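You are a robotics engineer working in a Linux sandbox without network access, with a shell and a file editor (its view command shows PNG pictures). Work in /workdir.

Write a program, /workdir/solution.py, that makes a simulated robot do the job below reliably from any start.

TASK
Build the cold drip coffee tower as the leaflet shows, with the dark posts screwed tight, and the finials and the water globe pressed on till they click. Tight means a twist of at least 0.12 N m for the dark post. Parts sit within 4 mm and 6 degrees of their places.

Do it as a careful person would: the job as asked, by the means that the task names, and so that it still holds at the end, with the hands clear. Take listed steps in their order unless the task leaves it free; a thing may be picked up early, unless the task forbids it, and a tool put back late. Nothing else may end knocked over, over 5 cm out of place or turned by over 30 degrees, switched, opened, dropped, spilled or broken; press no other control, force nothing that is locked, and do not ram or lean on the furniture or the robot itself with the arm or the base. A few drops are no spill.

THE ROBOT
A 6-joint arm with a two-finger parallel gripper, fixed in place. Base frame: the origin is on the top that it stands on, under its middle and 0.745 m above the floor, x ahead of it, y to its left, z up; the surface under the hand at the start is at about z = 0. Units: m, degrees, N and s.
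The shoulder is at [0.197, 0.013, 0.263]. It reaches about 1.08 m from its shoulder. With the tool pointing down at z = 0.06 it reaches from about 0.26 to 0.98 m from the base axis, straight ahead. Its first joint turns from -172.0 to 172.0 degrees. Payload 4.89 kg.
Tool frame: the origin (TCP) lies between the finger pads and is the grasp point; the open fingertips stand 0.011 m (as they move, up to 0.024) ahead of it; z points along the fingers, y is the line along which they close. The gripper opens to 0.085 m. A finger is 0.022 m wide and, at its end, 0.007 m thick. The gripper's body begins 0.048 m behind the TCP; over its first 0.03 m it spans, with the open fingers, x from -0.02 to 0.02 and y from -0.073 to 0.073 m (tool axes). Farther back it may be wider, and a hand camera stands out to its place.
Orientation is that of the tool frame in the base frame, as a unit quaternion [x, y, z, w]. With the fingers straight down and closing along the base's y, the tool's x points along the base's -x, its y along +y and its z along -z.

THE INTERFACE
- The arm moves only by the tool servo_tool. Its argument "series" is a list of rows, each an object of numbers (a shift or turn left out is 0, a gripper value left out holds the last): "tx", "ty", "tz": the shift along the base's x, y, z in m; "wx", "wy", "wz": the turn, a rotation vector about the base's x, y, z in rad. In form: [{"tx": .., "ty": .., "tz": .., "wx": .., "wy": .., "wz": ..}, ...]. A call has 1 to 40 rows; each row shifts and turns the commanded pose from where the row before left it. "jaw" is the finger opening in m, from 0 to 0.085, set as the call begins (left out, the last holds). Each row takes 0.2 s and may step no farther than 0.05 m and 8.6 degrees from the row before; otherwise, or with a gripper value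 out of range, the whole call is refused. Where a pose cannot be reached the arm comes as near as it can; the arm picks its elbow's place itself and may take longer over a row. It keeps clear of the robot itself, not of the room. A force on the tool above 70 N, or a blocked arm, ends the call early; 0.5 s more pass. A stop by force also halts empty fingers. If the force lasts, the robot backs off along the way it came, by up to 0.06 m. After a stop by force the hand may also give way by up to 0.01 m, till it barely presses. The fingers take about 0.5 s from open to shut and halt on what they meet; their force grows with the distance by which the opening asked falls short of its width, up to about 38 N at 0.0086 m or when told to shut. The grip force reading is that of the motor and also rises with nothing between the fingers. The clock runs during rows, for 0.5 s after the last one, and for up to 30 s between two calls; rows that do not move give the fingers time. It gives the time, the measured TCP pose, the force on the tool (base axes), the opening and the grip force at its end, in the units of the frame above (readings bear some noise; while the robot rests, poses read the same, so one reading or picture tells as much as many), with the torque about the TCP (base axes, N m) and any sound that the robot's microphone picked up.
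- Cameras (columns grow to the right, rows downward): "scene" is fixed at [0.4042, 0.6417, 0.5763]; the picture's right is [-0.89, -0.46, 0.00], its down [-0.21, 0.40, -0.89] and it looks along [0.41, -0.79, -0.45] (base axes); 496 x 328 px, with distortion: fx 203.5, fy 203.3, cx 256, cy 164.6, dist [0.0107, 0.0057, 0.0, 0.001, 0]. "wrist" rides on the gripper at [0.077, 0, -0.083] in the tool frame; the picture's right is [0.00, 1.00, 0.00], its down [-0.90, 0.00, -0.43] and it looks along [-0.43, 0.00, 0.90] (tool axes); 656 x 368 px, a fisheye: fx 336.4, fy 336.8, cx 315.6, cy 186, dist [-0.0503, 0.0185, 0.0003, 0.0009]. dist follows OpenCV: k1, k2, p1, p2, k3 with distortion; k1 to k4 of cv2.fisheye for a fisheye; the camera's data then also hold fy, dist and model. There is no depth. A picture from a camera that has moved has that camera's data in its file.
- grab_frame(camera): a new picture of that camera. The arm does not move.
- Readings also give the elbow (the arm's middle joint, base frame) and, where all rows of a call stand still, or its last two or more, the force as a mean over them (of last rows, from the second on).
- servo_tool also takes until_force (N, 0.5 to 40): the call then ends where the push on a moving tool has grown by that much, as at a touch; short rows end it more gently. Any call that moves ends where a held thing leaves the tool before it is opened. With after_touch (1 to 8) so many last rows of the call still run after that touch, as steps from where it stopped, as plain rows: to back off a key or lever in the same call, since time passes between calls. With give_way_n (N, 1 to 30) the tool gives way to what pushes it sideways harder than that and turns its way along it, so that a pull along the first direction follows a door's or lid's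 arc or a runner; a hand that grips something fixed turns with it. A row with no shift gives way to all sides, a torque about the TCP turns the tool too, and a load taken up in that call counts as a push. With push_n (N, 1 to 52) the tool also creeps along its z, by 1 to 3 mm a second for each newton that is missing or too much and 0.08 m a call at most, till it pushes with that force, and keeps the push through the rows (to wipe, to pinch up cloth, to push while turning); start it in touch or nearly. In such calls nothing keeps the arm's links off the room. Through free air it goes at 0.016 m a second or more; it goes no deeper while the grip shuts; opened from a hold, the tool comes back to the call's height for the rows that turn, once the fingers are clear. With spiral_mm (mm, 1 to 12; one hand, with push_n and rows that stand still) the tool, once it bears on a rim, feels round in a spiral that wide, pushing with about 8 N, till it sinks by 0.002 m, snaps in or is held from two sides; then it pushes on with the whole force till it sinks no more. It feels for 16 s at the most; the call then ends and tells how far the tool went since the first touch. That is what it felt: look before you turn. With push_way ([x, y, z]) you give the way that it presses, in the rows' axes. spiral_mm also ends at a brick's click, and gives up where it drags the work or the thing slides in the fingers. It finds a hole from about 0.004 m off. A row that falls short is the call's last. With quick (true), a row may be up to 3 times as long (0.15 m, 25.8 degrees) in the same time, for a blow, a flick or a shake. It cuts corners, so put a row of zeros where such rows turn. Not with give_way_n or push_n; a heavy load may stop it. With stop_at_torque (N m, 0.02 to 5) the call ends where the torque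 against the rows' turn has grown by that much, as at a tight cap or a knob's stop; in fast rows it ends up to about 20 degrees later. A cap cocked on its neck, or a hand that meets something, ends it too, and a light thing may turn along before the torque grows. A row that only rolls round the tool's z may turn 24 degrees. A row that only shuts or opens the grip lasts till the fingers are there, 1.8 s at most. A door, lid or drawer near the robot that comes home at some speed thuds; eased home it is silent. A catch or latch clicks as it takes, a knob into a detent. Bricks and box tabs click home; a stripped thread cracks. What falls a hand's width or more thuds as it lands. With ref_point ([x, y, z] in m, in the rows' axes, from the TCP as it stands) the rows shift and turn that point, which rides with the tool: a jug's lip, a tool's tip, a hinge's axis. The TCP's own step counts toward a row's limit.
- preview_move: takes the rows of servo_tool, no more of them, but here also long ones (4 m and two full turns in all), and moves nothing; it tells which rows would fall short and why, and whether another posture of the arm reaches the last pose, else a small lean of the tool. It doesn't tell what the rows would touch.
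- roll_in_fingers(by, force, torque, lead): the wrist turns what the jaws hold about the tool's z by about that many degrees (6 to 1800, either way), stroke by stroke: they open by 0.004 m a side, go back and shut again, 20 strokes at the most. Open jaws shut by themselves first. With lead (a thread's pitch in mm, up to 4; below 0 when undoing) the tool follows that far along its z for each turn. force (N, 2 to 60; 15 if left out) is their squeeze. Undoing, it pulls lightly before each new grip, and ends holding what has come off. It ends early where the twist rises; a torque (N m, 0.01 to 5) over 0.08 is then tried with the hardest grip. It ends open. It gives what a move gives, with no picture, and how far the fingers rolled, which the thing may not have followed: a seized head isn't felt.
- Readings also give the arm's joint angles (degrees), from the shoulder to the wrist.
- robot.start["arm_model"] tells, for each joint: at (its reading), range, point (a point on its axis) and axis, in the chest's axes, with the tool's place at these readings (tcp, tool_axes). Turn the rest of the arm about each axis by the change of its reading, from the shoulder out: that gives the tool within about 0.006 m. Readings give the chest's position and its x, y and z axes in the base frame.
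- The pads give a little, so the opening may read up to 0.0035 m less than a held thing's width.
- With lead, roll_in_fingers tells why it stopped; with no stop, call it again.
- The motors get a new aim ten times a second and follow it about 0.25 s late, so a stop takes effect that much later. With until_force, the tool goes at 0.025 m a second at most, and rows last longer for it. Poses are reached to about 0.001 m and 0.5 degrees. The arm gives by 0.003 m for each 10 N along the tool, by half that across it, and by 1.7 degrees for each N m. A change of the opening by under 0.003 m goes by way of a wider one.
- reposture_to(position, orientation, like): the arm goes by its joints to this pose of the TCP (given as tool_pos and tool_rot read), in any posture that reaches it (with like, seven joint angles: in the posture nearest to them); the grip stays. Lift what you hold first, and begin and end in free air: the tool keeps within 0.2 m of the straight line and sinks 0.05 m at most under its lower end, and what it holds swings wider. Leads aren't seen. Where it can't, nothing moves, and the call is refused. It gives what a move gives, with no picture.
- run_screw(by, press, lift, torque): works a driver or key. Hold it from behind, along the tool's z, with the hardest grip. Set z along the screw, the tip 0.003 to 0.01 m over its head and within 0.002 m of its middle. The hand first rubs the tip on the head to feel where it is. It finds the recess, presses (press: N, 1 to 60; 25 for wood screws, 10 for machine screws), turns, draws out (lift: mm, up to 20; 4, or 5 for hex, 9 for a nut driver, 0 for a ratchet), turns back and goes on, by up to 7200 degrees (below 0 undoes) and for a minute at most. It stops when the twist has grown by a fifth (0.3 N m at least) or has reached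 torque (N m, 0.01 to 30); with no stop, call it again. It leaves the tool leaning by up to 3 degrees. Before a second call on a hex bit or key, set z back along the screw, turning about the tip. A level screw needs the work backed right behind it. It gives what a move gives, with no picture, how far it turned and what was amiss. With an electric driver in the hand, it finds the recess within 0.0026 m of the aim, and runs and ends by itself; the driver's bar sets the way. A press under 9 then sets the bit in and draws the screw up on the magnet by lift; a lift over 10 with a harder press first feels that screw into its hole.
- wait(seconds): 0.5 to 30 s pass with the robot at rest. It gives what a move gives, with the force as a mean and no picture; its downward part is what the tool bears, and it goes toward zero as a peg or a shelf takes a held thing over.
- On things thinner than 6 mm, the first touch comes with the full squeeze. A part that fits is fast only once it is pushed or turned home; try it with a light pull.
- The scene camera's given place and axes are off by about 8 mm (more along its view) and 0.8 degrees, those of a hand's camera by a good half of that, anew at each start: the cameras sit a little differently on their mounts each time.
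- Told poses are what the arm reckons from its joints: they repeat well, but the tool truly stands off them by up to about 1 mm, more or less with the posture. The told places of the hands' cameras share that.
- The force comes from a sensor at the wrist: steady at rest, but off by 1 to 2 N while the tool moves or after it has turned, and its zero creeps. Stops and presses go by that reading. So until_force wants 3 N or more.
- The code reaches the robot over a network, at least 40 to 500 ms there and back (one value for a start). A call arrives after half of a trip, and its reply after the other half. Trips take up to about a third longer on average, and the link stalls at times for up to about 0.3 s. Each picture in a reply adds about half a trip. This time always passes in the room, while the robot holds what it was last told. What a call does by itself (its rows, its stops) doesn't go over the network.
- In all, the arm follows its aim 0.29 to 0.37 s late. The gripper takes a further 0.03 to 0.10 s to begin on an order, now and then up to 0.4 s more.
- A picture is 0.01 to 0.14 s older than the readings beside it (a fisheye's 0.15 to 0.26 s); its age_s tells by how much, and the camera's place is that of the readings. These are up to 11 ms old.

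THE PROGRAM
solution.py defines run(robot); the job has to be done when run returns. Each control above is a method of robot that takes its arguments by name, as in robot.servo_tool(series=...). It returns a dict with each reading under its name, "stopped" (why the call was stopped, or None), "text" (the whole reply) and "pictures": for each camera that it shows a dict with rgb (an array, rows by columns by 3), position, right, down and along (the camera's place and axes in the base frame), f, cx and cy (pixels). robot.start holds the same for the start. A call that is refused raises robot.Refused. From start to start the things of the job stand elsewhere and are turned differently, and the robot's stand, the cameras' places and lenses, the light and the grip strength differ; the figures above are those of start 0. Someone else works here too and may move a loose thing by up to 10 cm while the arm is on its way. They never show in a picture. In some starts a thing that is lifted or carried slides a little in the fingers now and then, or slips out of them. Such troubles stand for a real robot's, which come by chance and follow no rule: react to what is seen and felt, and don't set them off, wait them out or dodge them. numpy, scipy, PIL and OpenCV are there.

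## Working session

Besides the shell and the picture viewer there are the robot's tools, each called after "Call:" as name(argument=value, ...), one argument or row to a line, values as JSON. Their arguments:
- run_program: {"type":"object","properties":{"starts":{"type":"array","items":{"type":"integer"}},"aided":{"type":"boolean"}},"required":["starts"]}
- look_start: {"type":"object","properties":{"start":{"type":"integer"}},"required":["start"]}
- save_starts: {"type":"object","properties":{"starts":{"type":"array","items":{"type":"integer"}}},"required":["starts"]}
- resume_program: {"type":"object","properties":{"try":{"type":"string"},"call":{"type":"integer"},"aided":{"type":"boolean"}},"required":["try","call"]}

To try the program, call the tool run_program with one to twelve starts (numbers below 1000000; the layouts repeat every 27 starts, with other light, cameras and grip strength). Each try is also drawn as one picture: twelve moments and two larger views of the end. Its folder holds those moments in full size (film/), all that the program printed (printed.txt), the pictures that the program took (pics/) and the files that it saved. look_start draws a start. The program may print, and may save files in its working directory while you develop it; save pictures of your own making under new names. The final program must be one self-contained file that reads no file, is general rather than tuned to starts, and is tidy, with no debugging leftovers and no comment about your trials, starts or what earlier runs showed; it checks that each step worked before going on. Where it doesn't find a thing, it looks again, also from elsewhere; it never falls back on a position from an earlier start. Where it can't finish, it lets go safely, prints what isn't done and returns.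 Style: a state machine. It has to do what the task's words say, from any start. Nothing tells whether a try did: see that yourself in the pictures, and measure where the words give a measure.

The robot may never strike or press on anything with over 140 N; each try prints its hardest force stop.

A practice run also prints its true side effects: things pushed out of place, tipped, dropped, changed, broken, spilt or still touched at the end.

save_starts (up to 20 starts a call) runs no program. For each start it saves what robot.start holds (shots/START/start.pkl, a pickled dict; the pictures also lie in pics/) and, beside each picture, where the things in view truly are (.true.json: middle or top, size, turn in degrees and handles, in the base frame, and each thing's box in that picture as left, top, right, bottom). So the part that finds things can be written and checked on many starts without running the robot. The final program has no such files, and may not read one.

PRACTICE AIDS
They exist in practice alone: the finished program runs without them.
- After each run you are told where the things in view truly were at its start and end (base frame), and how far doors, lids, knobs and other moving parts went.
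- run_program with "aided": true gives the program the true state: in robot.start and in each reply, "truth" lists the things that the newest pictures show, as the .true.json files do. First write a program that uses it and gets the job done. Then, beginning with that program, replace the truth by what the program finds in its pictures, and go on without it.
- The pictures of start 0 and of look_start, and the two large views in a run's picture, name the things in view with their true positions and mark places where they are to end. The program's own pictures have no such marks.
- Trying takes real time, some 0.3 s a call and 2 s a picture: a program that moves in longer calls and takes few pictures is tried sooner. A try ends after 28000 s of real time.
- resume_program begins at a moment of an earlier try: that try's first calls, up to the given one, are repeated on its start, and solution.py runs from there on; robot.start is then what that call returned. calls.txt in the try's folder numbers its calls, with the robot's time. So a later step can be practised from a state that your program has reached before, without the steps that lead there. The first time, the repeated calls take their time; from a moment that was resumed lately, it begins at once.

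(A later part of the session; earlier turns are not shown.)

```bash
cd /workdir; cat src/a_*.py src/b_*.py
```

```text
"""Builds the cold drip coffee tower with a six-joint arm and its wrist camera."""
import itertools
import re
from dataclasses import dataclass
from enum import Enum, auto

import cv2
import numpy as np
from scipy.optimize import least_squares
from scipy.sparse.csgraph import dijkstra
from scipy.spatial.transform import Rotation

MM = 0.001
UP = np.array([0.0, 0.0, 1.0])


# ---------------------------------------------------------------- geometry

def polar(degrees, length=1.0):
    """The level vector (or vectors) of that heading and length."""
    angle = np.radians(degrees)
    return np.stack([length * np.cos(angle), length * np.sin(angle), 0 * angle * length], -1)


def heading(vector):
    return np.degrees(np.arctan2(vector[..., 1], vector[..., 0]))


def wrap(degrees, period=360.0):
    return (degrees + period / 2) % period - period / 2


def unit(vector):
    return vector / (np.linalg.norm(vector, axis=-1, keepdims=True) + 1e-12)


def turn(axes, degrees):
    return Rotation.from_euler(axes, degrees, degrees=True).as_matrix()


class Pose:
    """A place p and a rotation matrix R."""

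    def __init__(self, p=(0, 0, 0), R=np.eye(3)):
        self.p = np.array(p, float)
        self.R = R

    def __matmul__(self, other):
        return Pose(self(other.p), self.R @ other.R)

    def __call__(self, points):
        return np.asarray(points) @ self.R.T + self.p

    def local(self, points):
        return (np.asarray(points) - self.p) @ self.R

    def inverse(self):
        return Pose(-self.p @ self.R, self.R.T)

    def shifted(self, shift):
        return Pose(self.p + shift, self.R)

    def twisted(self, twist, pivot):
        """Shifted by twist[:3] and turned by twist[3:] about the pivot."""
        R = Rotation.from_rotvec(twist[3:]).as_matrix()
        return Pose(pivot + R @ (self.p - pivot) + twist[:3], R @ self.R)

    def twist_to(self, goal):
        return np.r_[goal.p - self.p, Rotation.from_matrix(goal.R @ self.R.T).as_rotvec()]

    @property
    def yaw(self):
        return wrap(heading(self.R[:, 1]) - 90)

    @property
    def lean(self):
        return np.degrees(np.arccos(np.clip(self.R[2, 2], -1, 1)))


def standing(place, yaw=0.0):
    return Pose(place, turn('z', yaw))


def leaning(place, yaw, lean):
    """A pose whose z leans from the vertical toward that heading, and whose y stays level."""
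    return Pose(place, turn('ZY', [yaw, lean]))


def ray_hits(points, eye, cylinders):
    """Which points are hidden from the eye by upright cylinders (x, y, radius, bottom, top)."""
    x, y, radius, bottom, top = (column[:, None] for column in np.asarray(cylinders).T)
    way = eye - points + 1e-9
    dx, dy = points[:, 0] - x, points[:, 1] - y
    square = way[:, 0] ** 2 + way[:, 1] ** 2
    middle = -(dx * way[:, 0] + dy * way[:, 1]) / square
    spread = middle ** 2 - (dx ** 2 + dy ** 2 - radius ** 2) / square
    half = np.sqrt(np.maximum(spread, 0))
    low, high = (bottom - points[:, 2]) / way[:, 2], (top - points[:, 2]) / way[:, 2]
    enter = np.maximum(np.maximum(middle - half, np.minimum(low, high)), 0)
    leave = np.minimum(np.minimum(middle + half, np.maximum(low, high)), 1)
    return (leave > enter).any(0)


# ---------------------------------------------------------------- shapes
# An edge sample is a row of: point, tangent, the normals of the two faces that meet there, and
# whether the edge shows even where it is not on the outline. Sizes are given in mm.

def edge_rows(points, tangents, normal_a, normal_b, shows):
    columns = np.broadcast_arrays(points * MM, tangents, normal_a, normal_b)
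    rows = np.concatenate(columns, -1).reshape(-1, 12)
    return np.c_[rows, np.full(len(rows), shows)]


def round_of(radius):
    """Outward and tangent directions at even steps round a circle."""
    angles = np.linspace(0, 360, int(np.clip(4 * radius, 20, 180)), endpoint=False)
    return polar(angles), polar(angles + 90)


def rim(radius, height, at=(0, 0, 0), facing=UP):
    """A circle that shows on a surface: a crease, a lip or a change of colour."""
    out, along = round_of(radius)
    return edge_rows(radius * out + height * UP + at, along, facing, facing, True)


def turned(profile, at=(0, 0, 0)):
    """Edge samples of a solid of revolution; the profile holds (radius, height), from below."""
    corners = np.array([(0, profile[0][1]), *profile, (0, profile[-1][1])], float)
    steps = np.diff(corners, axis=0)
    normals = unit(steps[:, ::-1] * [1, -1])
    rows = []
    for (radius, height), before, after in zip(corners[1:-1], normals, normals[1:]):
        if before[0] * after[1] - before[1] * after[0] > 0:
            out, along = round_of(radius)
            rows.append(edge_rows(radius * out + height * UP + at, along,
                                  before[0] * out + before[1] * UP,
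                                  after[0] * out + after[1] * UP, False))
    angles = np.arange(0.0, 360, 5)
    for start, step, normal in zip(corners, steps, normals):
        count = int(abs(step[1]) / 1.5)
        for radius, height in start + np.outer((np.arange(count) + 0.5) / max(count, 1), step):
            rows.append(edge_rows(polar(angles, radius) + height * UP + at,
                                  unit(polar(angles, step[0]) + step[1] * UP),
                                  polar(angles - 2.5, normal[0]) + normal[1] * UP,
                                  polar(angles + 2.5, normal[0]) + normal[1] * UP, False))
    return np.vstack(rows)


def slab(outline, thickness):
    """Edge samples of a flat plate; the outline runs anticlockwise in short steps."""
    along = unit(np.roll(outline, -1, 0) - np.roll(outline, 1, 0))
    out = np.cross(along, UP)
    return np.vstack([edge_rows(outline + thickness * UP, along, UP, out, False),
                      edge_rows(outline, along, out, -UP, False)])


class Shape:
    """Edges to see a thing by, a hull of cylinders to keep clear of, and its profile."""

    def __init__(self, hull, profile=None, edges=(), clear=False, symmetry=0):
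        self.hull = np.array(hull, float) * MM
        self.edges = np.vstack([*edges, *([turned(profile)] if profile else [])])
        self.clear = clear
        self.symmetry = symmetry
        self.height = self.hull[:, 4].max()
        self.radius = (np.hypot(*self.hull[:, :2].T) + self.hull[:, 2]).max()
        self.core = [np.array([0, 0, min(r0, r1) - 0.5, z0 + 0.2, z1 - 0.2]) * MM
                     for (r0, z0), (r1, z1) in zip(profile or [], (profile or [])[1:])
                     if z1 - z0 > 0.5 and min(r0, r1) > 1]

    def contour(self, eye):
        """The points and tangents of the edges that show from the eye (all in own axes)."""
        sight = eye - self.edges[:, :3]
        a = np.einsum('ij,ij->i', sight, self.edges[:, 6:9]) > 0
        b = np.einsum('ij,ij->i', sight, self.edges[:, 9:12]) > 0
        marked = self.edges[:, 12] > 0
        seen = self.edges[(a != b) | marked & (a | self.clear)]
        if self.core:
            seen = seen[~ray_hits(seen[:, :3], eye, self.core) | (seen[:, 12] > 0) & self.clear]
        return seen[:, :3], seen[:, 3:6]


def stack(*layers):
    """A hull of coaxial cylinders from (radius, top) pairs."""
    bottoms = [0] + [top for _, top in layers]
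    return [(0, 0, radius, bottom, top) for (radius, top), bottom in zip(layers, bottoms)]


POST_CIRCLE = 64
THREAD_DEPTH = 4 * MM
CORNERS = (0.0, 120.0, 240.0)
PEGS = list(itertools.product((-60, 0, 60), (-30, 30)))


def three_armed_plate(hole):
    hub, half = 33.5, 12.8
    side = np.c_[np.arange(np.sqrt(hub ** 2 - half ** 2), POST_CIRCLE, 1.5)] * [1, 0, 0]
    root = np.degrees(np.arcsin(half / hub))
    arm = np.vstack([side - [0, half, 0],
                     polar(np.linspace(-90, 90, 27), half) + [POST_CIRCLE, 0, 0],
                     side[::-1] + [0, half, 0],
                     polar(np.linspace(root, 120 - root, 30)[1:-1], hub)])
    outline = np.vstack([arm @ turn('z', corner).T for corner in CORNERS])
    holes = [rim(4.6, 10, polar(corner, POST_CIRCLE)) for corner in CORNERS]
    hull = [(*polar(corner, reach)[:2], half + 1, 0, 10)
            for corner in CORNERS for reach in (38, 51, POST_CIRCLE)]
    return Shape(hull + stack((hub, 10)), edges=[slab(outline, 10), rim(hole, 10), *holes],
                 symmetry=120)


def post_rack(length=166, width=105):
    corners = np.array([(-1, -1, 0), (1, -1, 0), (1, 1, 0), (-1, 1, 0)]) * [length / 2, width / 2, 0]
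    outline = np.vstack([np.linspace(a, b, 50, endpoint=False)
                         for a, b in zip(corners, np.roll(corners, -1, 0))])
    hull = [(x, 0, 53, 0, 20) for x in (-30, 0, 30)]
    hull += [(x, y, radius, 0, top) for x, y in PEGS for radius, top in ((26, 20), (4, 36))]
    return Shape(hull, edges=[slab(outline, 20)], symmetry=180)


def base_studs():
    spots = [polar(corner, POST_CIRCLE) for corner in CORNERS]
    return Shape([(x, y, 3, 24, 35) for x, y, _ in spots],
                 edges=[turned([(2.6, 24), (2.6, 33), (2, 35)], spot) for spot in spots], symmetry=120)


SHAPES = {
    'base': Shape(stack((88, 24), (41, 27)), [(85.5, 0), (88, 6.5), (88, 20), (84, 24)],
                  [rim(38.2, 26.8), rim(41.2, 28.8)]),
    'studs': base_studs(),
    'rack': post_rack(),
    'pedestal': Shape(stack((90, 330)), [(90, 0), (90, 330)]),
    'block': Shape(stack((26, 34)), [(26, 0), (26, 33.5)], [rim(8.2, 33.5)]),
    'dark post': Shape(stack((11.5, 92), (4, 118)),
                       [(11.2, 0), (11.1, 18), (10.2, 24), (11, 48), (10.1, 76), (11.1, 82), (11.1, 92),
                        (4, 92), (4, 117), (3.3, 118)]),
    'pale post': Shape(stack((9.5, 104), (4, 124)),
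                       [(9.1, 0), (9.1, 20), (8.4, 26), (9.1, 52), (8.3, 88), (9.2, 94), (9.2, 104),
                        (4, 104), (4, 123), (3.3, 124)]),
    'carafe': Shape(stack((37, 52), (24, 82)),
                    [(34.8, 0), (36.8, 4), (36.8, 39), (21, 60), (22.7, 60), (22.7, 74.5), (22.5, 82)],
                    [rim(22.7, 74.5), rim(22.5, 82)], clear=True),
    'ring plate': three_armed_plate(18.7),
    'glass': Shape(stack((26, 70)), [(18, 0), (18, 8), (26.2, 8), (26, 70)], [rim(26, 70)], clear=True),
    'filter': Shape(stack((22, 5), (5, 49)),
                    [(22, 4), (22, 4.8), (2.5, 4.8), (2.5, 35.2), (4.8, 35.2), (4.8, 46.5), (2.5, 49)]),
    'dish': Shape(stack((27, 17)), edges=[rim(27.2, 16.8), rim(20.8, 16.8)]),
    'valve plate': three_armed_plate(8),
    'finial': Shape(stack((9, 25)), [(8.8, 0), (8.8, 12.8), (7.4, 18), (4.5, 22), (1, 25)]),
    'valve': Shape(stack((7.5, 29), (14, 39), (8, 52)),
                   [(1.5, 0), (4.5, 9), (4.7, 12), (7.1, 16), (7.1, 30), (13.7, 30), (13.7, 39), (7.5, 39),
                    (8.5, 44), (6.5, 52)]),
    'globe': Shape(stack((20, 13), (42, 62), (26, 79)),
                   [(20, 0), (20, 13.2), (35, 22), (41.3, 37), (40, 48.2), (26, 62.5), (26.4, 79)],
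                   [rim(26.4, 79)], clear=True),
    'lid': Shape(stack((28, 14), (9, 31)),
                 [(21, 0), (21, 6.7), (28, 6.7), (28, 9), (4.7, 14), (4.7, 20.5), (8.7, 20.5), (8.7, 27),
                  (6.2, 31)]),
}


@dataclass(eq=False)
class Thing:
    kind: str
    pose: Pose
    score: float = 1.0

    @property
    def shape(self):
        return SHAPES[self.kind]

    @property
    def middle(self):
        return self.pose(UP * self.shape.height / 2)

    @property
    def top(self):
        return self.pose(UP * self.shape.height)

    @property
    def extent(self):
        return np.hypot(self.shape.radius, self.shape.height / 2)

    @property
    def lying(self):
        return self.pose.lean > 1

    def at(self, pose):
        return Thing(self.kind, pose)

    def distance(self, points):
        """The signed distance of points from the hull."""
        local = self.pose.local(points)[..., None, :]
        x, y, radius, bottom, top = self.shape.hull.T
        across = np.hypot(local[..., 0] - x, local[..., 1] - y) - radius
        along = np.maximum(bottom - local[..., 2], local[..., 2] - top)
        outside = np.hypot(np.maximum(across, 0), np.maximum(along, 0))
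        return (outside + np.minimum(np.maximum(across, along), 0)).min(-1)


class Leaflet:
    """The standing leaflet, a tent; its pose is the middle of its front foot, with x to the front."""
    WIDTH, HEIGHT, DEPTH = 0.43, 0.255, 0.33
    kind, extent = 'leaflet', 0.38

    def __init__(self, pose):
        self.pose = pose
        self.middle = pose((-self.DEPTH / 2, 0, 0))

    def distance(self, points):
        x, y, z = np.moveaxis(self.pose.local(points), -1, 0)
        slope = np.arctan2(self.HEIGHT, self.DEPTH / 2)
        faces = (np.abs(x + self.DEPTH / 2) - self.DEPTH / 2) * np.sin(slope) + z * np.cos(slope)
        return np.max([faces, np.abs(y) - self.WIDTH / 2, z - self.HEIGHT], axis=0)


# ---------------------------------------------------------------- vision

CAMERA_MOUNT = Pose((0.077, 0, -0.0828),
                    np.array([(0, 1, 0), (-0.9026, 0, -0.4305), (-0.4305, 0, 0.9026)]).T)
SEE_THROUGH = ('leaflet', 'rack', 'clutter')


def sample(image, pixels):
    """The image's values at these pixels, interpolated; zero outside it."""
    flat = np.asarray(pixels, np.float32).reshape(-1, 2)
    padded = np.resize(flat, (-(-max(len(flat), 1) // 512), 512, 2))
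    values = cv2.remap(image, padded, None, cv2.INTER_LINEAR).reshape(-1, *image.shape[2:])
    return values[:len(flat)].reshape(np.shape(pixels)[:-1] + image.shape[2:])


def fingertip_advance(width):
    """How far the fingertips stand ahead of the TCP at that opening."""
    return 0.011 + 0.057 * (np.sqrt(1 - ((width / 2 - 0.0055) / 0.057) ** 2) - np.cos(np.radians(40)))


def edge_tensor(colour):
    """The colour gradient's structure tensor (xx, xy, yy), with hue weighing more than shade."""
    grey = colour.mean(2, keepdims=True)
    image = cv2.GaussianBlur(grey + 2 * (colour - grey), (0, 0), 0.7)
    dx = cv2.Scharr(image, -1, 1, 0) / 32
    dy = cv2.Scharr(image, -1, 0, 1) / 32
    return np.dstack([(dx * dx).mean(2), (dx * dy).mean(2), (dy * dy).mean(2)])


def edge_field(tensor, faint=0.025):
    """Edge strength from 0 to 1, as a vector of twice the edge normal's angle."""
    xx, xy, yy = np.moveaxis(tensor, 2, 0)
    return np.dstack([xx - yy, 2 * xy]) / (xx + yy + faint ** 2)[..., None]


class View:
    """A wrist picture with its camera, the tool's pose and the opening when it was taken."""

    def __init__(self, picture, width, correction=Pose()):
        left, _, right = np.linalg.svd(np.array([picture[k] for k in ('right', 'down', 'along')]).T)
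        self.told = Pose(picture['position'], left @ right)
        self.tool = self.told @ CAMERA_MOUNT.inverse()
        self.focal = np.array([picture['f'], picture['fy']])
        self.centre = np.array([picture['cx'], picture['cy']])
        self.lens = np.r_[picture['dist'][::-1], 1]
        self.width = width
        self.rgb = picture['rgb']
        self.correct(correction)
        self.colour = self.rgb.astype(np.float32) / self.table_colour()
        self.tensor = edge_tensor(self.colour)
        self.edges = edge_field(self.tensor)
        self.soft_edges = cv2.GaussianBlur(self.edges, (0, 0), 2)

    def correct(self, correction):
        """Applies the measured error of the camera's mount, and masks the fingers anew."""
        self.camera = self.told @ correction
        self.free = np.zeros(self.rgb.shape[:2], np.float32)
        self.free[3:-3, 3:-3] = 1
        tip, pad = fingertip_advance(self.width), self.width / 2
        blocks = [(0.012, -0.0005, 0.009, 0.001, -0.04), (0.012, 0.002, 0.017, -0.018, -0.04),
                  (0.021, -0.002, 0.032, -0.035, -0.06)]
        for side, (half, inner, outer, front, back) in itertools.product((-1, 1), blocks):
            box = itertools.product((-half, half), (side * (pad + inner), side * (pad + outer)),
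                                    (tip + front, tip + back))
            self.mask(self.tool(list(box)))

    def mask(self, points):
        """Leaves out the part of the picture that these points span."""
        cv2.fillConvexPoly(self.free, cv2.convexHull(self.project(points).round().astype(np.int32)), 0)

    def table_colour(self):
        """The commonest near-grey colour of the picture."""
        pixels = self.rgb[::4, ::4][self.free[::4, ::4] > 0].astype(np.float32) + 1
        logs = np.log(pixels)
        greyish = (np.ptp(logs, axis=1) < 0.35) & (pixels[:, 1] > 70) & (pixels[:, 1] < 200)
        return np.median(pixels[greyish] if greyish.any() else pixels, axis=0)

    def project(self, points, camera=None):
        local = (camera or self.camera).local(points)
        off_axis = np.hypot(local[..., 0], local[..., 1]) + 1e-12
        angle = np.minimum(np.arctan2(off_axis, local[..., 2]), 1.6)
        scale = angle * np.polyval(self.lens, angle ** 2) / off_axis
        return local[..., :2] * scale[..., None] * self.focal + self.centre

    def sight(self, pixels):
        """The directions of these pixels' rays, in the camera's axes."""
        flat = (pixels - self.centre) / self.focal
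        angle = bent = np.linalg.norm(flat, axis=-1, keepdims=True)
        for _ in range(6):
            angle = bent / np.polyval(self.lens, angle ** 2)
        return np.concatenate([unit(flat) * np.sin(angle), np.cos(angle)], -1)

    def outline(self, thing, others=()):
        """The edge points of a thing that this view should show, with their normals in it."""
        eye = self.camera.p
        points, tangents = thing.shape.contour(thing.pose.local(eye))
        points, tangents = thing.pose(points), tangents @ thing.pose.R.T
        pixels = self.project(points)
        along = self.project(points + MM * tangents) - pixels
        shown = sample(self.free, pixels) > 0.99
        sight = unit(thing.middle - eye)
        for other in others:
            aside = np.linalg.norm(np.cross(other.middle - eye, sight))
            if other is not thing and shown.any() and aside < other.extent + thing.extent:
                hull = other.shape.hull + np.array([0, 0, 1.5, 1, 0]) * MM
                shown[shown] = ~ray_hits(other.pose.local(points[shown]), other.pose.local(eye), hull)
        return points[shown], unit(along[shown])[:, ::-1] * [1, -1]

    def agreement(self, pixels, normals, edges=None):
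        """From -1 to 1: how well an edge with that normal shows at each pixel."""
        doubled = np.stack([normals[:, 0] ** 2 - normals[:, 1] ** 2, 2 * normals[:, 0] * normals[:, 1]], -1)
        return (sample(self.edges if edges is None else edges, pixels) * doubled).sum(-1)

    def match(self, thing, edges=None):
        """How well a thing's outline lies on the picture's edges."""
        points, normals = self.outline(thing)
        return self.agreement(self.project(points), normals, edges).sum() / max(len(points), 12)

    def nearest_edges(self, pixels, normals, reach):
        """The distance along each normal to the likeliest edge, and that edge's weight."""
        steps = np.arange(-reach - 1, reach + 1.01, 0.5)
        tensors = sample(self.tensor, pixels[:, None] + steps[:, None] * normals[:, None])
        nx, ny = normals.T[:, :, None]
        slope = np.sqrt(np.maximum(tensors[..., 0] * nx * nx + 2 * tensors[..., 1] * nx * ny
                                   + tensors[..., 2] * ny * ny, 0))
        before, here, after = slope[:, :-4], slope[:, 2:-2], slope[:, 4:]
        peaks = (here >= slope[:, 1:-3]) & (here > slope[:, 3:-1]) & (2 * here > before + after)
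        best = np.argmax(peaks * here * np.exp(-(steps[2:-2] / reach) ** 2), axis=1)
        before, here, after, found = (a[np.arange(len(best)), best] for a in (before, here, after, peaks))
        fine = np.clip(0.5 * (after - before) / np.maximum(2 * here - before - after, 1e-6), -0.5, 0.5)
        offsets = steps[2:-2][best] + fine
        weights = self.agreement(pixels + offsets[:, None] * normals, normals)
        return offsets, found * np.maximum(weights, 0) ** 2


def freedoms(axes=np.eye(3), **spreads):
    """The ways a pose may be off, as twists of one spread: x, y, z in mm, rx, ry, rz in degrees."""
    twists = np.zeros((len(spreads), 6))
    for twist, (name, spread) in zip(twists, spreads.items()):
        axis = axes[:, 'xyz'.index(name[-1])]
        twist[:] = np.r_[0 * axis, np.radians(spread) * axis] if name[0] == 'r' else np.r_[spread * MM * axis, 0 * axis]
    return twists


@dataclass
class Fit:
    motion: Pose
    score: float
    points: int


def fit(things, views, twists, others=(), pivot=None):
    """The motion, of up to some 2.5 spreads along the twists, that lays things on the views' edges."""
    pivot = things[0].middle if pivot is None else pivot
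    others = [other for other in others if other not in things and other.kind not in SEE_THROUGH]

    def linearise(amounts):
        motion = Pose().twisted(amounts @ twists, pivot)
        moved = [thing.at(motion @ thing.pose) for thing in things]
        for view in views:
            outlines = [view.outline(thing, [*others, *moved]) for thing in moved]
            points, normals = (np.vstack(part) for part in zip(*outlines))
            pixels = view.project(points)
            moves = twists[:, None, :3] + np.cross(twists[:, None, 3:], points - motion(pivot))
            yield view, pixels, normals, (view.project(points + 0.01 * moves) - pixels) / 0.01

    amounts = np.zeros(len(twists))
    seen = [entry for entry in linearise(amounts) if len(entry[1])]
    if sum(len(entry[1]) for entry in seen) < 12:
        return Fit(Pose(), 0.0, 0)

    swing = np.max([np.linalg.norm(slopes, axis=2).mean(1) for *_, slopes in seen], axis=0)
    counts = np.ceil(2.5 * swing / 1.5)
    while np.prod(2 * counts + 1) > 6000:
        counts[np.argmax(counts)] -= 1
    trials = np.stack(np.meshgrid(*[np.linspace(-2.5, 2.5, 2 * int(n) + 1) for n in counts]), -1)
    trials = trials.reshape(-1, len(twists))
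    blur = float(np.clip(np.max(2.5 * swing / counts) / 2, 0.7, 3))
    total, used = 0, 0
    for view, pixels, normals, slopes in seen:
        some = slice(None, None, 1 + len(pixels) // 100)
        moved = pixels[some] + np.tensordot(trials, slopes[:, some], 1)
        total = total + view.agreement(moved, normals[some], cv2.GaussianBlur(view.edges, (0, 0), blur)).sum(1)
        used += moved.shape[1]
    amounts = trials[np.argmax(total / used - 0.008 * (trials ** 2).sum(1))]

    for reach in (2 * blur + 1.5, 3.0, 2.5, 2.0, 2.0, 1.5):
        normal, pull = np.eye(len(twists)), -amounts
        for view, pixels, normals, slopes in linearise(amounts):
            if len(pixels):
                offsets, weights = view.nearest_edges(pixels, normals, reach)
                rows = (slopes * normals).sum(2)
                weighted = rows * weights / (1 + (2.5 * offsets / reach) ** 2) / 3
                normal, pull = normal + weighted @ rows.T, pull + weighted @ offsets
        amounts = amounts + np.linalg.solve(normal, pull)
    marks = np.concatenate([view.agreement(pixels, normals) for view, pixels, normals, _ in linearise(amounts)])
    return Fit(Pose().twisted(amounts @ twists, pivot), float(marks.sum() / max(len(marks), 12)), len(marks))


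def nearest_views(views, place, count=5):
    return sorted(views, key=lambda view: np.linalg.norm(view.camera.p - place))[:count]


def locate(thing, views, others, spread):
    """The fit of a thing on the table that may be off by a few times the spread (mm)."""
    turning = {'rz': min(spread + 1, 4)} if thing.shape.symmetry else {}
    if thing.lying:
        turning = {'rz': np.degrees(0.8 * spread * MM / thing.extent)}
    return fit([thing], nearest_views(views, thing.middle), freedoms(x=spread, y=spread, **turning), others)


def follow_load(load, view, doubtful):
    """The load as it sits in the fingers now: it may have slid down there, or even turned."""
    held = load.at(view.tool @ load.pose)
    lowered = max((held.at(held.pose.shifted(-drop * MM * UP)) for drop in range(-4, 18)), key=view.match)
    best = fit([lowered], [view], freedoms(z=0.5))
    pose, to_beat = best.motion @ lowered.pose, best.score + (0.03 if doubtful else 0.08) + 4 / max(best.points, 1)
    if np.linalg.norm(pose.p - held.pose.p) < 1.5 * MM:
        pose = held.pose
    axes = turn('z', view.tool.yaw)
    ways = [freedoms(axes, x=1.5, z=2.5, ry=5), freedoms(axes, x=0.7, y=1, z=1.5, rz=6)]
    for start, twists in itertools.product((lowered, held), ways if load.shape.symmetry else ways[:1]):
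        askew = fit([start], [view], twists, pivot=view.tool((0, 0, fingertip_advance(view.width) - 0.005)))
        if askew.score > to_beat:
            pose, to_beat = askew.motion @ start.pose, askew.score
    return load.at(view.tool.inverse() @ pose)


def measure_mount(views, thing):
    """The error of the camera's mount, from spots that several views share.

    These tell little of the camera's height, so that is set by a thing that stands on the table.
    """
    sift = cv2.SIFT_create(contrastThreshold=0.02, enable_precise_upscale=True)
    features = []
    for view in views:
        spots, marks = sift.detectAndCompute(cv2.cvtColor(view.rgb, cv2.COLOR_RGB2GRAY),
                                             cv2.erode(view.free, np.ones((9, 9))).astype(np.uint8))
        if len(spots) > 1:
            features.append((view.told, view.sight(np.array([spot.pt for spot in spots])), marks))
    pairs = []
    for (told_a, rays_a, marks_a), (told_b, rays_b, marks_b) in itertools.combinations(features, 2):
        matches = np.array([(best.queryIdx, best.trainIdx) for best, second
                            in cv2.BFMatcher().knnMatch(marks_a, marks_b, k=2)
                            if best.distance < 0.7 * second.distance]).reshape(-1, 2).astype(int)
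        pairs.append((told_a, rays_a[matches[:, 0]], told_b, rays_b[matches[:, 1]]))

    def correction(error, depth):
        """Shifts the camera along the tool's axes (mm) and turns it (mrad)."""
        return Pose(np.r_[error[:2], depth] * MM @ CAMERA_MOUNT.R,
                    Rotation.from_rotvec(error[2:] * MM).as_matrix())

    def misses(error, depth):
        result, mount = [error / 30], correction(error, depth)
        for told_a, rays_a, told_b, rays_b in pairs:
            a, b = told_a @ mount, told_b @ mount
            u, v, between = rays_a @ a.R.T, rays_b @ b.R.T, unit(b.p - a.p)
            plane_u, plane_v = np.cross(between, u), np.cross(between, v)
            result.append((plane_u * v).sum(1) / np.sqrt((plane_u ** 2 + plane_v ** 2).sum(1))
                          * views[0].focal[0])
        return np.concatenate(result)

    error, depth = np.zeros(5), 0.0
    for scale, spread in ((2.0, 5), (0.5, 2), (0.3, 1), (0.3, 1)):
        error = least_squares(misses, error, loss='cauchy', f_scale=scale, args=(depth,)).x
        for view in views:
            view.correct(correction(error, depth))
        pose = fit([thing], views, freedoms(x=spread, y=spread, z=spread, rz=2)).motion @ thing.pose
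        depth += pose.p[2] / MM
        thing = thing.at(pose.shifted(-pose.p[2] * UP))
    return correction(error, depth)
```

```bash
cd /workdir; cat src/c_*.py src/e_*.py
```

```text
# ---------------------------------------------------------------- finding things

# Mean and spread of log(red / green), log(green / blue) and log(green), against the table.
COLOURS = {
    'table': ((0.0, 0.0, -0.1), (0.04, 0.05, 0.35)),
    'brown': ((0.29, 0.2, -0.5), (0.08, 0.11, 0.4)),
    'orange': ((0.39, 0.42, 0.0), (0.06, 0.1, 0.25)),
    'brass': ((0.22, 0.63, -0.2), (0.09, 0.18, 0.55)),
    'pale': ((0.14, 0.32, 0.15), (0.06, 0.1, 0.3)),
    'cream': ((0.07, 0.25, 0.38), (0.07, 0.08, 0.25)),
    'white': ((-0.04, -0.04, 0.5), (0.06, 0.07, 0.22)),
    'clear': ((-0.09, -0.03, 0.2), (0.05, 0.06, 0.2)),
    'paper': ((0.0, 0.03, 0.35), (0.05, 0.06, 0.2)),
}

# The colour of each kind of thing, and the height (mm) at which it is looked for.
LOOKS = {
    'base': ('brown', 22), 'rack': ('pale', 18), 'block': ('cream', 30),
    'ring plate': ('brown', 8), 'valve plate': ('orange', 8), 'lid': ('brown', 8),
    'dark post': ('brown', 60), 'pale post': ('pale', 70),
    'carafe': ('clear', 25), 'glass': ('clear', 35), 'globe': ('clear', 37),
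    'filter': ('white', 4), 'dish': ('white', 15), 'finial': ('brass', 10), 'valve': ('brass', 34),
}

# The same for a patch by which a round part is found however it lies.
MARKS = {**{kind: LOOKS[kind] for kind in ('lid', 'carafe', 'glass', 'globe', 'filter', 'finial', 'valve')},
         'dark post': ('brass', 105), 'pale post': ('brass', 114)}


def support(points, things):
    """The distance of points from the table or the nearest of these things."""
    return np.min([points[..., 2], *(thing.distance(points) for thing in things)], axis=0)


def settle(guess, views, others):
    """Fits a round part in all ways; it is taken to stand or lie level where that fits about as well."""
    thing, swing = guess, np.degrees(1.5 * MM / guess.extent)
    for scale in (1.3, 0.7):
        found = fit([thing], views, scale * freedoms(thing.pose.R, x=1.2, y=1.2, z=2, rx=swing, ry=swing), others)
        thing = thing.at(found.motion @ thing.pose)
    yaw, lean = heading(thing.pose.R[:, 2]), thing.pose.lean
    level = leaning((0, 0, 0), yaw, 90 * round(lean / 90))
    level = thing.at(level.shifted(thing.middle - thing.at(level).middle))
    level.pose = level.pose.shifted(-support(level.pose(level.shape.edges[:, :3]), others).min() * UP)
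    flat = locate(level, views, others, 1.5)
    if flat.score > found.score - 0.03:
        return Thing(thing.kind, flat.motion @ level.pose, flat.score)
    return Thing(thing.kind, leaning(thing.pose.p, yaw, lean), found.score - 0.03)


class Chart:
    """Views laid over each other on level planes, to find things by colour and outline."""
    STEP = 0.002
    CORNER = np.array([0.16, -0.7, 0.0])
    SIZE = (500, 590)

    def __init__(self, views):
        self.views = views
        self.places = self.CORNER + np.dstack([*np.indices(self.SIZE), np.zeros(self.SIZE)]) * self.STEP
        self.hues = []
        for view in views:
            logs = np.log(cv2.GaussianBlur(view.colour, (0, 0), 0.8) + 0.02)
            self.hues.append(np.dstack([-np.diff(logs, axis=2), logs[..., 1]]))
        self.pixels = {}

    def likeness(self, colour):
        """For each view, how like the colour each pixel looks."""
        mean, spread = np.float32(COLOURS[colour])
        return [np.exp(-(((hue - mean) / spread) ** 2).sum(2) / 3) * view.free
                for hue, view in zip(self.hues, self.views)]

    def layers(self, colour, height):
        """For each view: how like the colour the plane at that height looks, and where it shows."""
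        if height not in self.pixels:
            self.pixels[height] = [view.project(self.places + height * UP).astype(np.float32)
                                   for view in self.views]
        return [np.array([cv2.remap(image, pixels, None, cv2.INTER_LINEAR)
                          for image, pixels in zip(images, self.pixels[height])])
                for images in (self.likeness(colour), [view.free for view in self.views])]

    def plane(self, colour, height):
        likeness, shown = self.layers(colour, height)
        return likeness.sum(0) / np.maximum(shown.sum(0), 2)

    def distances(self, thing, height):
        return thing.distance(self.places[::2, ::2] + height * UP).repeat(2, 0).repeat(2, 1)

    def offsets(self, reach):
        count = int(reach / self.STEP)
        return np.dstack([*np.mgrid[-count:count + 1, -count:count + 1], np.zeros((2 * count + 1,) * 2)]) * self.STEP

    def peaks(self, plane, patterns, count, apart):
        """The best places for any of the (inside, around) patterns: (match, place, pattern)."""
        matches = np.array([cv2.filter2D(plane, -1, np.float32(inside / inside.sum() - around / around.sum()))
                            for inside, around in patterns])
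        best = matches.max(0)
        for _ in range(count):
            cell = np.unravel_index(best.argmax(), best.shape)
            yield float(best[cell]), self.places[cell], matches[:, cell[0], cell[1]].argmax()
            cv2.circle(best, (int(cell[1]), int(cell[0])), int(apart / self.STEP), -1, -1)

    def leaflet(self):
        yaws = np.arange(20.0, 71, 2)
        patterns = []
        for yaw in yaws:
            x, y, _ = np.moveaxis(self.offsets(0.25) @ turn('z', yaw), 2, 0)
            inside = (x < 0) & (x > -0.016) & (np.abs(y) < Leaflet.WIDTH / 2)
            in_front = (x > 0) & (x < 0.016) & (np.abs(y) < Leaflet.WIDTH / 2)
            beside = (x < 0) & (x > -0.03) & (np.abs(np.abs(y) - Leaflet.WIDTH / 2 - 0.015) < 0.012)
            patterns.append((inside, in_front | beside))
        plane = self.plane('paper', 0.002) - 0.5 * self.plane('table', 0.002)
        match, place, pattern = next(self.peaks(plane, patterns, 1, 0))
        return Leaflet(standing(place, yaws[pattern])) if match > 0.15 else None

    def upright(self, kind, count, known):
        """Where things of a kind may stand, each with a score."""
        shape, (colour, height) = SHAPES[kind], LOOKS[kind]
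        poses = [standing((0, 0, 0), yaw) for yaw in np.arange(0, shape.symmetry or 1, 10)]
        offsets = self.offsets(shape.radius + 0.014)
        gaps = [Thing(kind, pose).distance(offsets + height * MM * UP) for pose in poses]
        patterns = [(gap < 0, (gap > 0.003) & (gap < 0.012)) for gap in gaps]
        plane = self.plane(colour, height * MM)
        for thing in known:
            plane[self.distances(thing, height * MM) < 0.002] = 0
        peaks = self.peaks(plane, patterns, count + (4 if shape.clear else 2), np.clip(1.3 * shape.radius, 0.02, 0.045))
        guesses = [(match, poses[pattern].shifted(place)) for match, place, pattern in peaks]
        for rack in [thing for thing in known if thing.kind == 'rack' and 'post' in kind]:
            pegs = rack.pose([(x * MM, y * MM, 0.02) for x, y in PEGS])
            guesses += [(0.7 * self.at(plane, peg), standing(peg)) for peg in pegs]
        spreads = (10, 3) if shape.clear or kind == 'rack' else (3,)
        for match, pose in guesses:
            if match > 0.05:
                thing = Thing(kind, pose)
                for spread in spreads:
                    found = locate(thing, self.views, known, spread)
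                    thing = Thing(kind, found.motion @ thing.pose, found.score + min(match, 0.5))
                yield thing

    def agreed(self, images, points):
        """The mean of the views' images at these points, without the view that speaks most for each."""
        pixels = [view.project(points) for view in self.views]
        values = np.array([sample(image, at) for image, at in zip(images, pixels)])
        shown = sum(sample(view.free, at) for view, at in zip(self.views, pixels))
        return (values.sum(0) - values.max(0)) / np.maximum(shown - 1, 1.5)

    def patches(self, colour, radius, count, known, site):
        """Points in space where the views agree on a patch of that colour and size, and how well."""
        images, points = [], []
        for view, image in zip(self.views, self.likeness(colour)):
            size = view.focal[0] * radius / view.camera.p[2]
            image = cv2.GaussianBlur(image, (0, 0), 0.6 * size) - 0.7 * cv2.GaussianBlur(image, (0, 0), 2 * size)
            tops = np.argwhere((image > 0.08) & (image == cv2.dilate(image, np.ones((5, 5)))))
            rays = view.sight(tops[:, ::-1]) @ view.camera.R.T
            rays = rays[rays[:, 2] < -0.4]
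            points += [view.camera.p + rays * (height - view.camera.p[2]) / rays[:, 2:]
                       for height in np.arange(0.004, 0.17, 0.002)]
            images.append(image)
        points = np.vstack(points)
        points = points[(support(points, known) > 0.006) & (points[:, 0] > 0.22)]
        matches = self.agreed(images, points)
        ranks = matches * np.exp(-np.linalg.norm(points - site, axis=1) / 0.4)
        for _ in range(count):
            if ranks.max(initial=0) > 0.04:
                best = ranks.argmax()
                ranks[np.linalg.norm(points - points[best], axis=1) < radius + 0.008] = 0
                yield matches[best], points[best]

    def tumbled(self, kind, count, known, site):
        """Where round parts of a kind may have come to rest, in any attitude, each with a score."""
        shape, (colour, height) = SHAPES[kind], MARKS[kind]
        step = np.clip(np.degrees(5 / max(height, shape.height / MM - height)), 3, 18)
        axes = np.array([turn('ZY', [yaw, lean]) for lean in np.linspace(0, 180, 2 * round(90 / step) + 1)
                         for yaw in np.linspace(0, 360, 1 + int(360 * np.sin(np.radians(lean)) / step), endpoint=False)])
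        skin = np.einsum('nij,kj->nki', axes, shape.edges[::1 + len(shape.edges) // 150, :3])
        body = axes[:, None, :, 2] * np.linspace(0.15, 0.7, 5)[:, None] * shape.height
        radius = max(r for *_, r, bottom, top in shape.hull if bottom <= height * MM <= top)
        for match, point in self.patches(colour, radius, count + 4, known, site):
            feet, views = point - axes[:, :, 2] * height * MM, nearest_views(self.views, point, 4)
            near = [thing for thing in known if thing.kind != 'clutter' and thing.distance(point) < shape.height]
            gaps = support(feet[:, None] + skin, near).min(1)
            feet -= gaps[:, None] * UP
            tints = self.agreed(self.likeness(LOOKS[kind][0]), feet[:, None] + body).mean(1)
            likely = [index for index in np.argsort(-tints) if abs(gaps[index]) < 0.008][:400]
            guesses = [Thing(kind, Pose(feet[index], axes[index])) for index in likely]
            guesses.sort(key=lambda guess: -sum(view.match(guess, view.soft_edges) for view in views))
            for _ in range(4):
                if guesses:
                    best = guesses[0]
                    guesses = [guess for guess in guesses if guess.pose.R[:, 2] @ best.pose.R[:, 2] < 0.9]
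                    thing = settle(best, views, near)
                    yield Thing(kind, thing.pose, thing.score + min(match + 0.15, 0.47))

    def choose(self, wanted, known, site=None, clutter=None):
        """The likeliest things for a list of kinds, no two in one place; after a mishap also tumbled ones."""
        wanted, offers, found = list(wanted), [], []
        for kind in sorted(set(wanted)):
            offers += self.upright(kind, wanted.count(kind), known)
            if site is not None and kind in MARKS:
                offers += self.tumbled(kind, wanted.count(kind), known + [clutter], site)
        for thing in sorted(offers, key=lambda thing: -thing.score):
            apart = all(min(other.distance(thing.middle), thing.distance(other.middle)) > 0.003
                        for other in found)
            if thing.kind in wanted and thing.score > 0.75 and apart:
                wanted.remove(thing.kind)
                found.append(thing)
        return found

    @classmethod
    def at(cls, image, points):
        """The values of a chart's image under these points."""
        cells = np.round((points - cls.CORNER)[..., :2] / cls.STEP).astype(int)
        return image[np.clip(cells[..., 0], 0, cls.SIZE[0] - 1), np.clip(cells[..., 1], 0, cls.SIZE[1] - 1)]

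    def ground(self, known):
        """How far each place lies inside the table's usable part, and the unknown things on it."""
        likeness, shown = self.layers('table', 0.0)
        usable = cv2.medianBlur(likeness.max(0), 5) > 0.5
        apart = np.min([self.distances(thing, 0.005) - 0.075 * (thing.kind == 'rack') for thing in known], axis=0)
        odd = cv2.morphologyEx(np.uint8(~usable), cv2.MORPH_OPEN, np.ones((6, 6)))
        _, labels, stats, _ = cv2.connectedComponentsWithStats(odd)
        areas, taken = stats[:, 4] * self.STEP ** 2, np.zeros(self.SIZE, bool)
        for label in np.flatnonzero((areas > 0.0005) & (areas < 0.1)):
            cells = (labels == label) & (shown.sum(0) > 0.99)
            if cells.any() and (areas[label] > 0.024 or apart[cells].min() > 0.005):
                taken |= cells & (apart > 0.02)
        for thing in known:
            usable |= self.distances(thing, 0.005) < 0.012
        inside, outside = (cv2.distanceTransform(np.uint8(cells), cv2.DIST_L2, 5) * self.STEP
                           for cells in (usable, ~taken))
        return inside, Clutter(np.clip(outside - 0.012, 0, 1))


class Clutter:
    """Whatever else stands on the table, as a chart of the distance from it and a supposed height."""
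    kind, middle, extent = 'clutter', np.zeros(3), 2.0

    def __init__(self, gaps):
        self.gaps, self.height = gaps, 0.1

    def distance(self, points):
        across, above = Chart.at(self.gaps, points), points[..., 2] - self.height
        return np.where(across > 0, np.hypot(across, np.maximum(above, 0)), above)


# ---------------------------------------------------------------- moving the arm

class Setback(Exception):
    """Something went wrong that calls for a fresh look at the table, and at the part concerned."""

    def __init__(self, message, thing=None):
        super().__init__(message)
        self.thing = thing


class Arm:
    """The robot's controls, with its last readings and the pose that it is commanded to."""

    def __init__(self, robot):
        self.robot = robot
        self.mount = Pose()
        self.sounds = []
        self.note(robot.start)
        self.aim = self.pose

    def note(self, reply):
        """Takes in a reply's readings; returns why the call stopped early, if it did."""
        self.pose = Pose(reply['tool_pos'], Rotation.from_quat(reply['tool_rot']).as_matrix())
        self.width = reply['width']
        self.sounds += re.findall(r'\w+', str(reply.get('heard') or ''))
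        return reply['stopped']

    def rest(self):
        self.note(self.robot.wait(seconds=0.5))

    def move(self, goal, step, **options):
        """Goes straight to the goal in rows of at most that step; returns why it stopped early, if it did."""
        count = len(between(self.aim, goal, step, 7))
        row = dict(zip(('tx', 'ty', 'tz', 'wx', 'wy', 'wz'), map(float, self.aim.twist_to(goal) / count)))
        for sent in range(0, count, 39):
            rows = [row] * min(39, count - sent) + [{'tx': 0.0}] * (count - sent <= 39)
            stopped = self.note(self.robot.servo_tool(series=rows, **options))
            if stopped:
                self.rest()
                self.aim = self.pose
                return stopped
        miss = goal.twist_to(self.pose)
        self.aim = goal.twisted(0.3 * miss, goal.p)
        if np.linalg.norm(miss[:3]) > 0.006 and not options:
            self.aim = self.pose
            return 'it fell short'
        return None

    def go(self, goal, step=0.04):
        """A move through free air."""
        stopped = self.move(goal, step)
        if stopped:
            raise Setback(f'a move was stopped: {stopped}')

    def settle(self, goal):
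        """A move through free air, corrected till the tool is right over the goal."""
        for _ in range(3):
            self.go(goal, 0.015)
            if np.linalg.norm((self.pose.p - goal.p)[:2]) < 0.5 * MM:
                return
            self.aim = self.pose

    def feel(self, goal, force, step=0.002):
        """Moves till the goal or a touch of that force; returns how far above the goal it ended."""
        self.move(goal, step, until_force=force)
        return self.pose.p[2] - goal.p[2]

    def set_jaw(self, opening):
        self.note(self.robot.servo_tool(series=[{'tx': 0.0}] * 3, jaw=float(min(opening, 0.085))))

    def screw(self, degrees, torque):
        """Rolls the held thing; returns whether the torque was reached, and how far the fingers rolled."""
        reply = self.robot.roll_in_fingers(by=degrees, force=30, torque=torque, lead=float(np.sign(degrees)))
        stopped = self.note(reply)
        self.aim = self.pose
        return 'torque asked' in str(stopped), abs(reply.get('fingers rolled', 0))

    def look(self):
        self.rest()
        return View(self.robot.grab_frame(camera='wrist')['pictures']['wrist'], self.width, self.mount)
```

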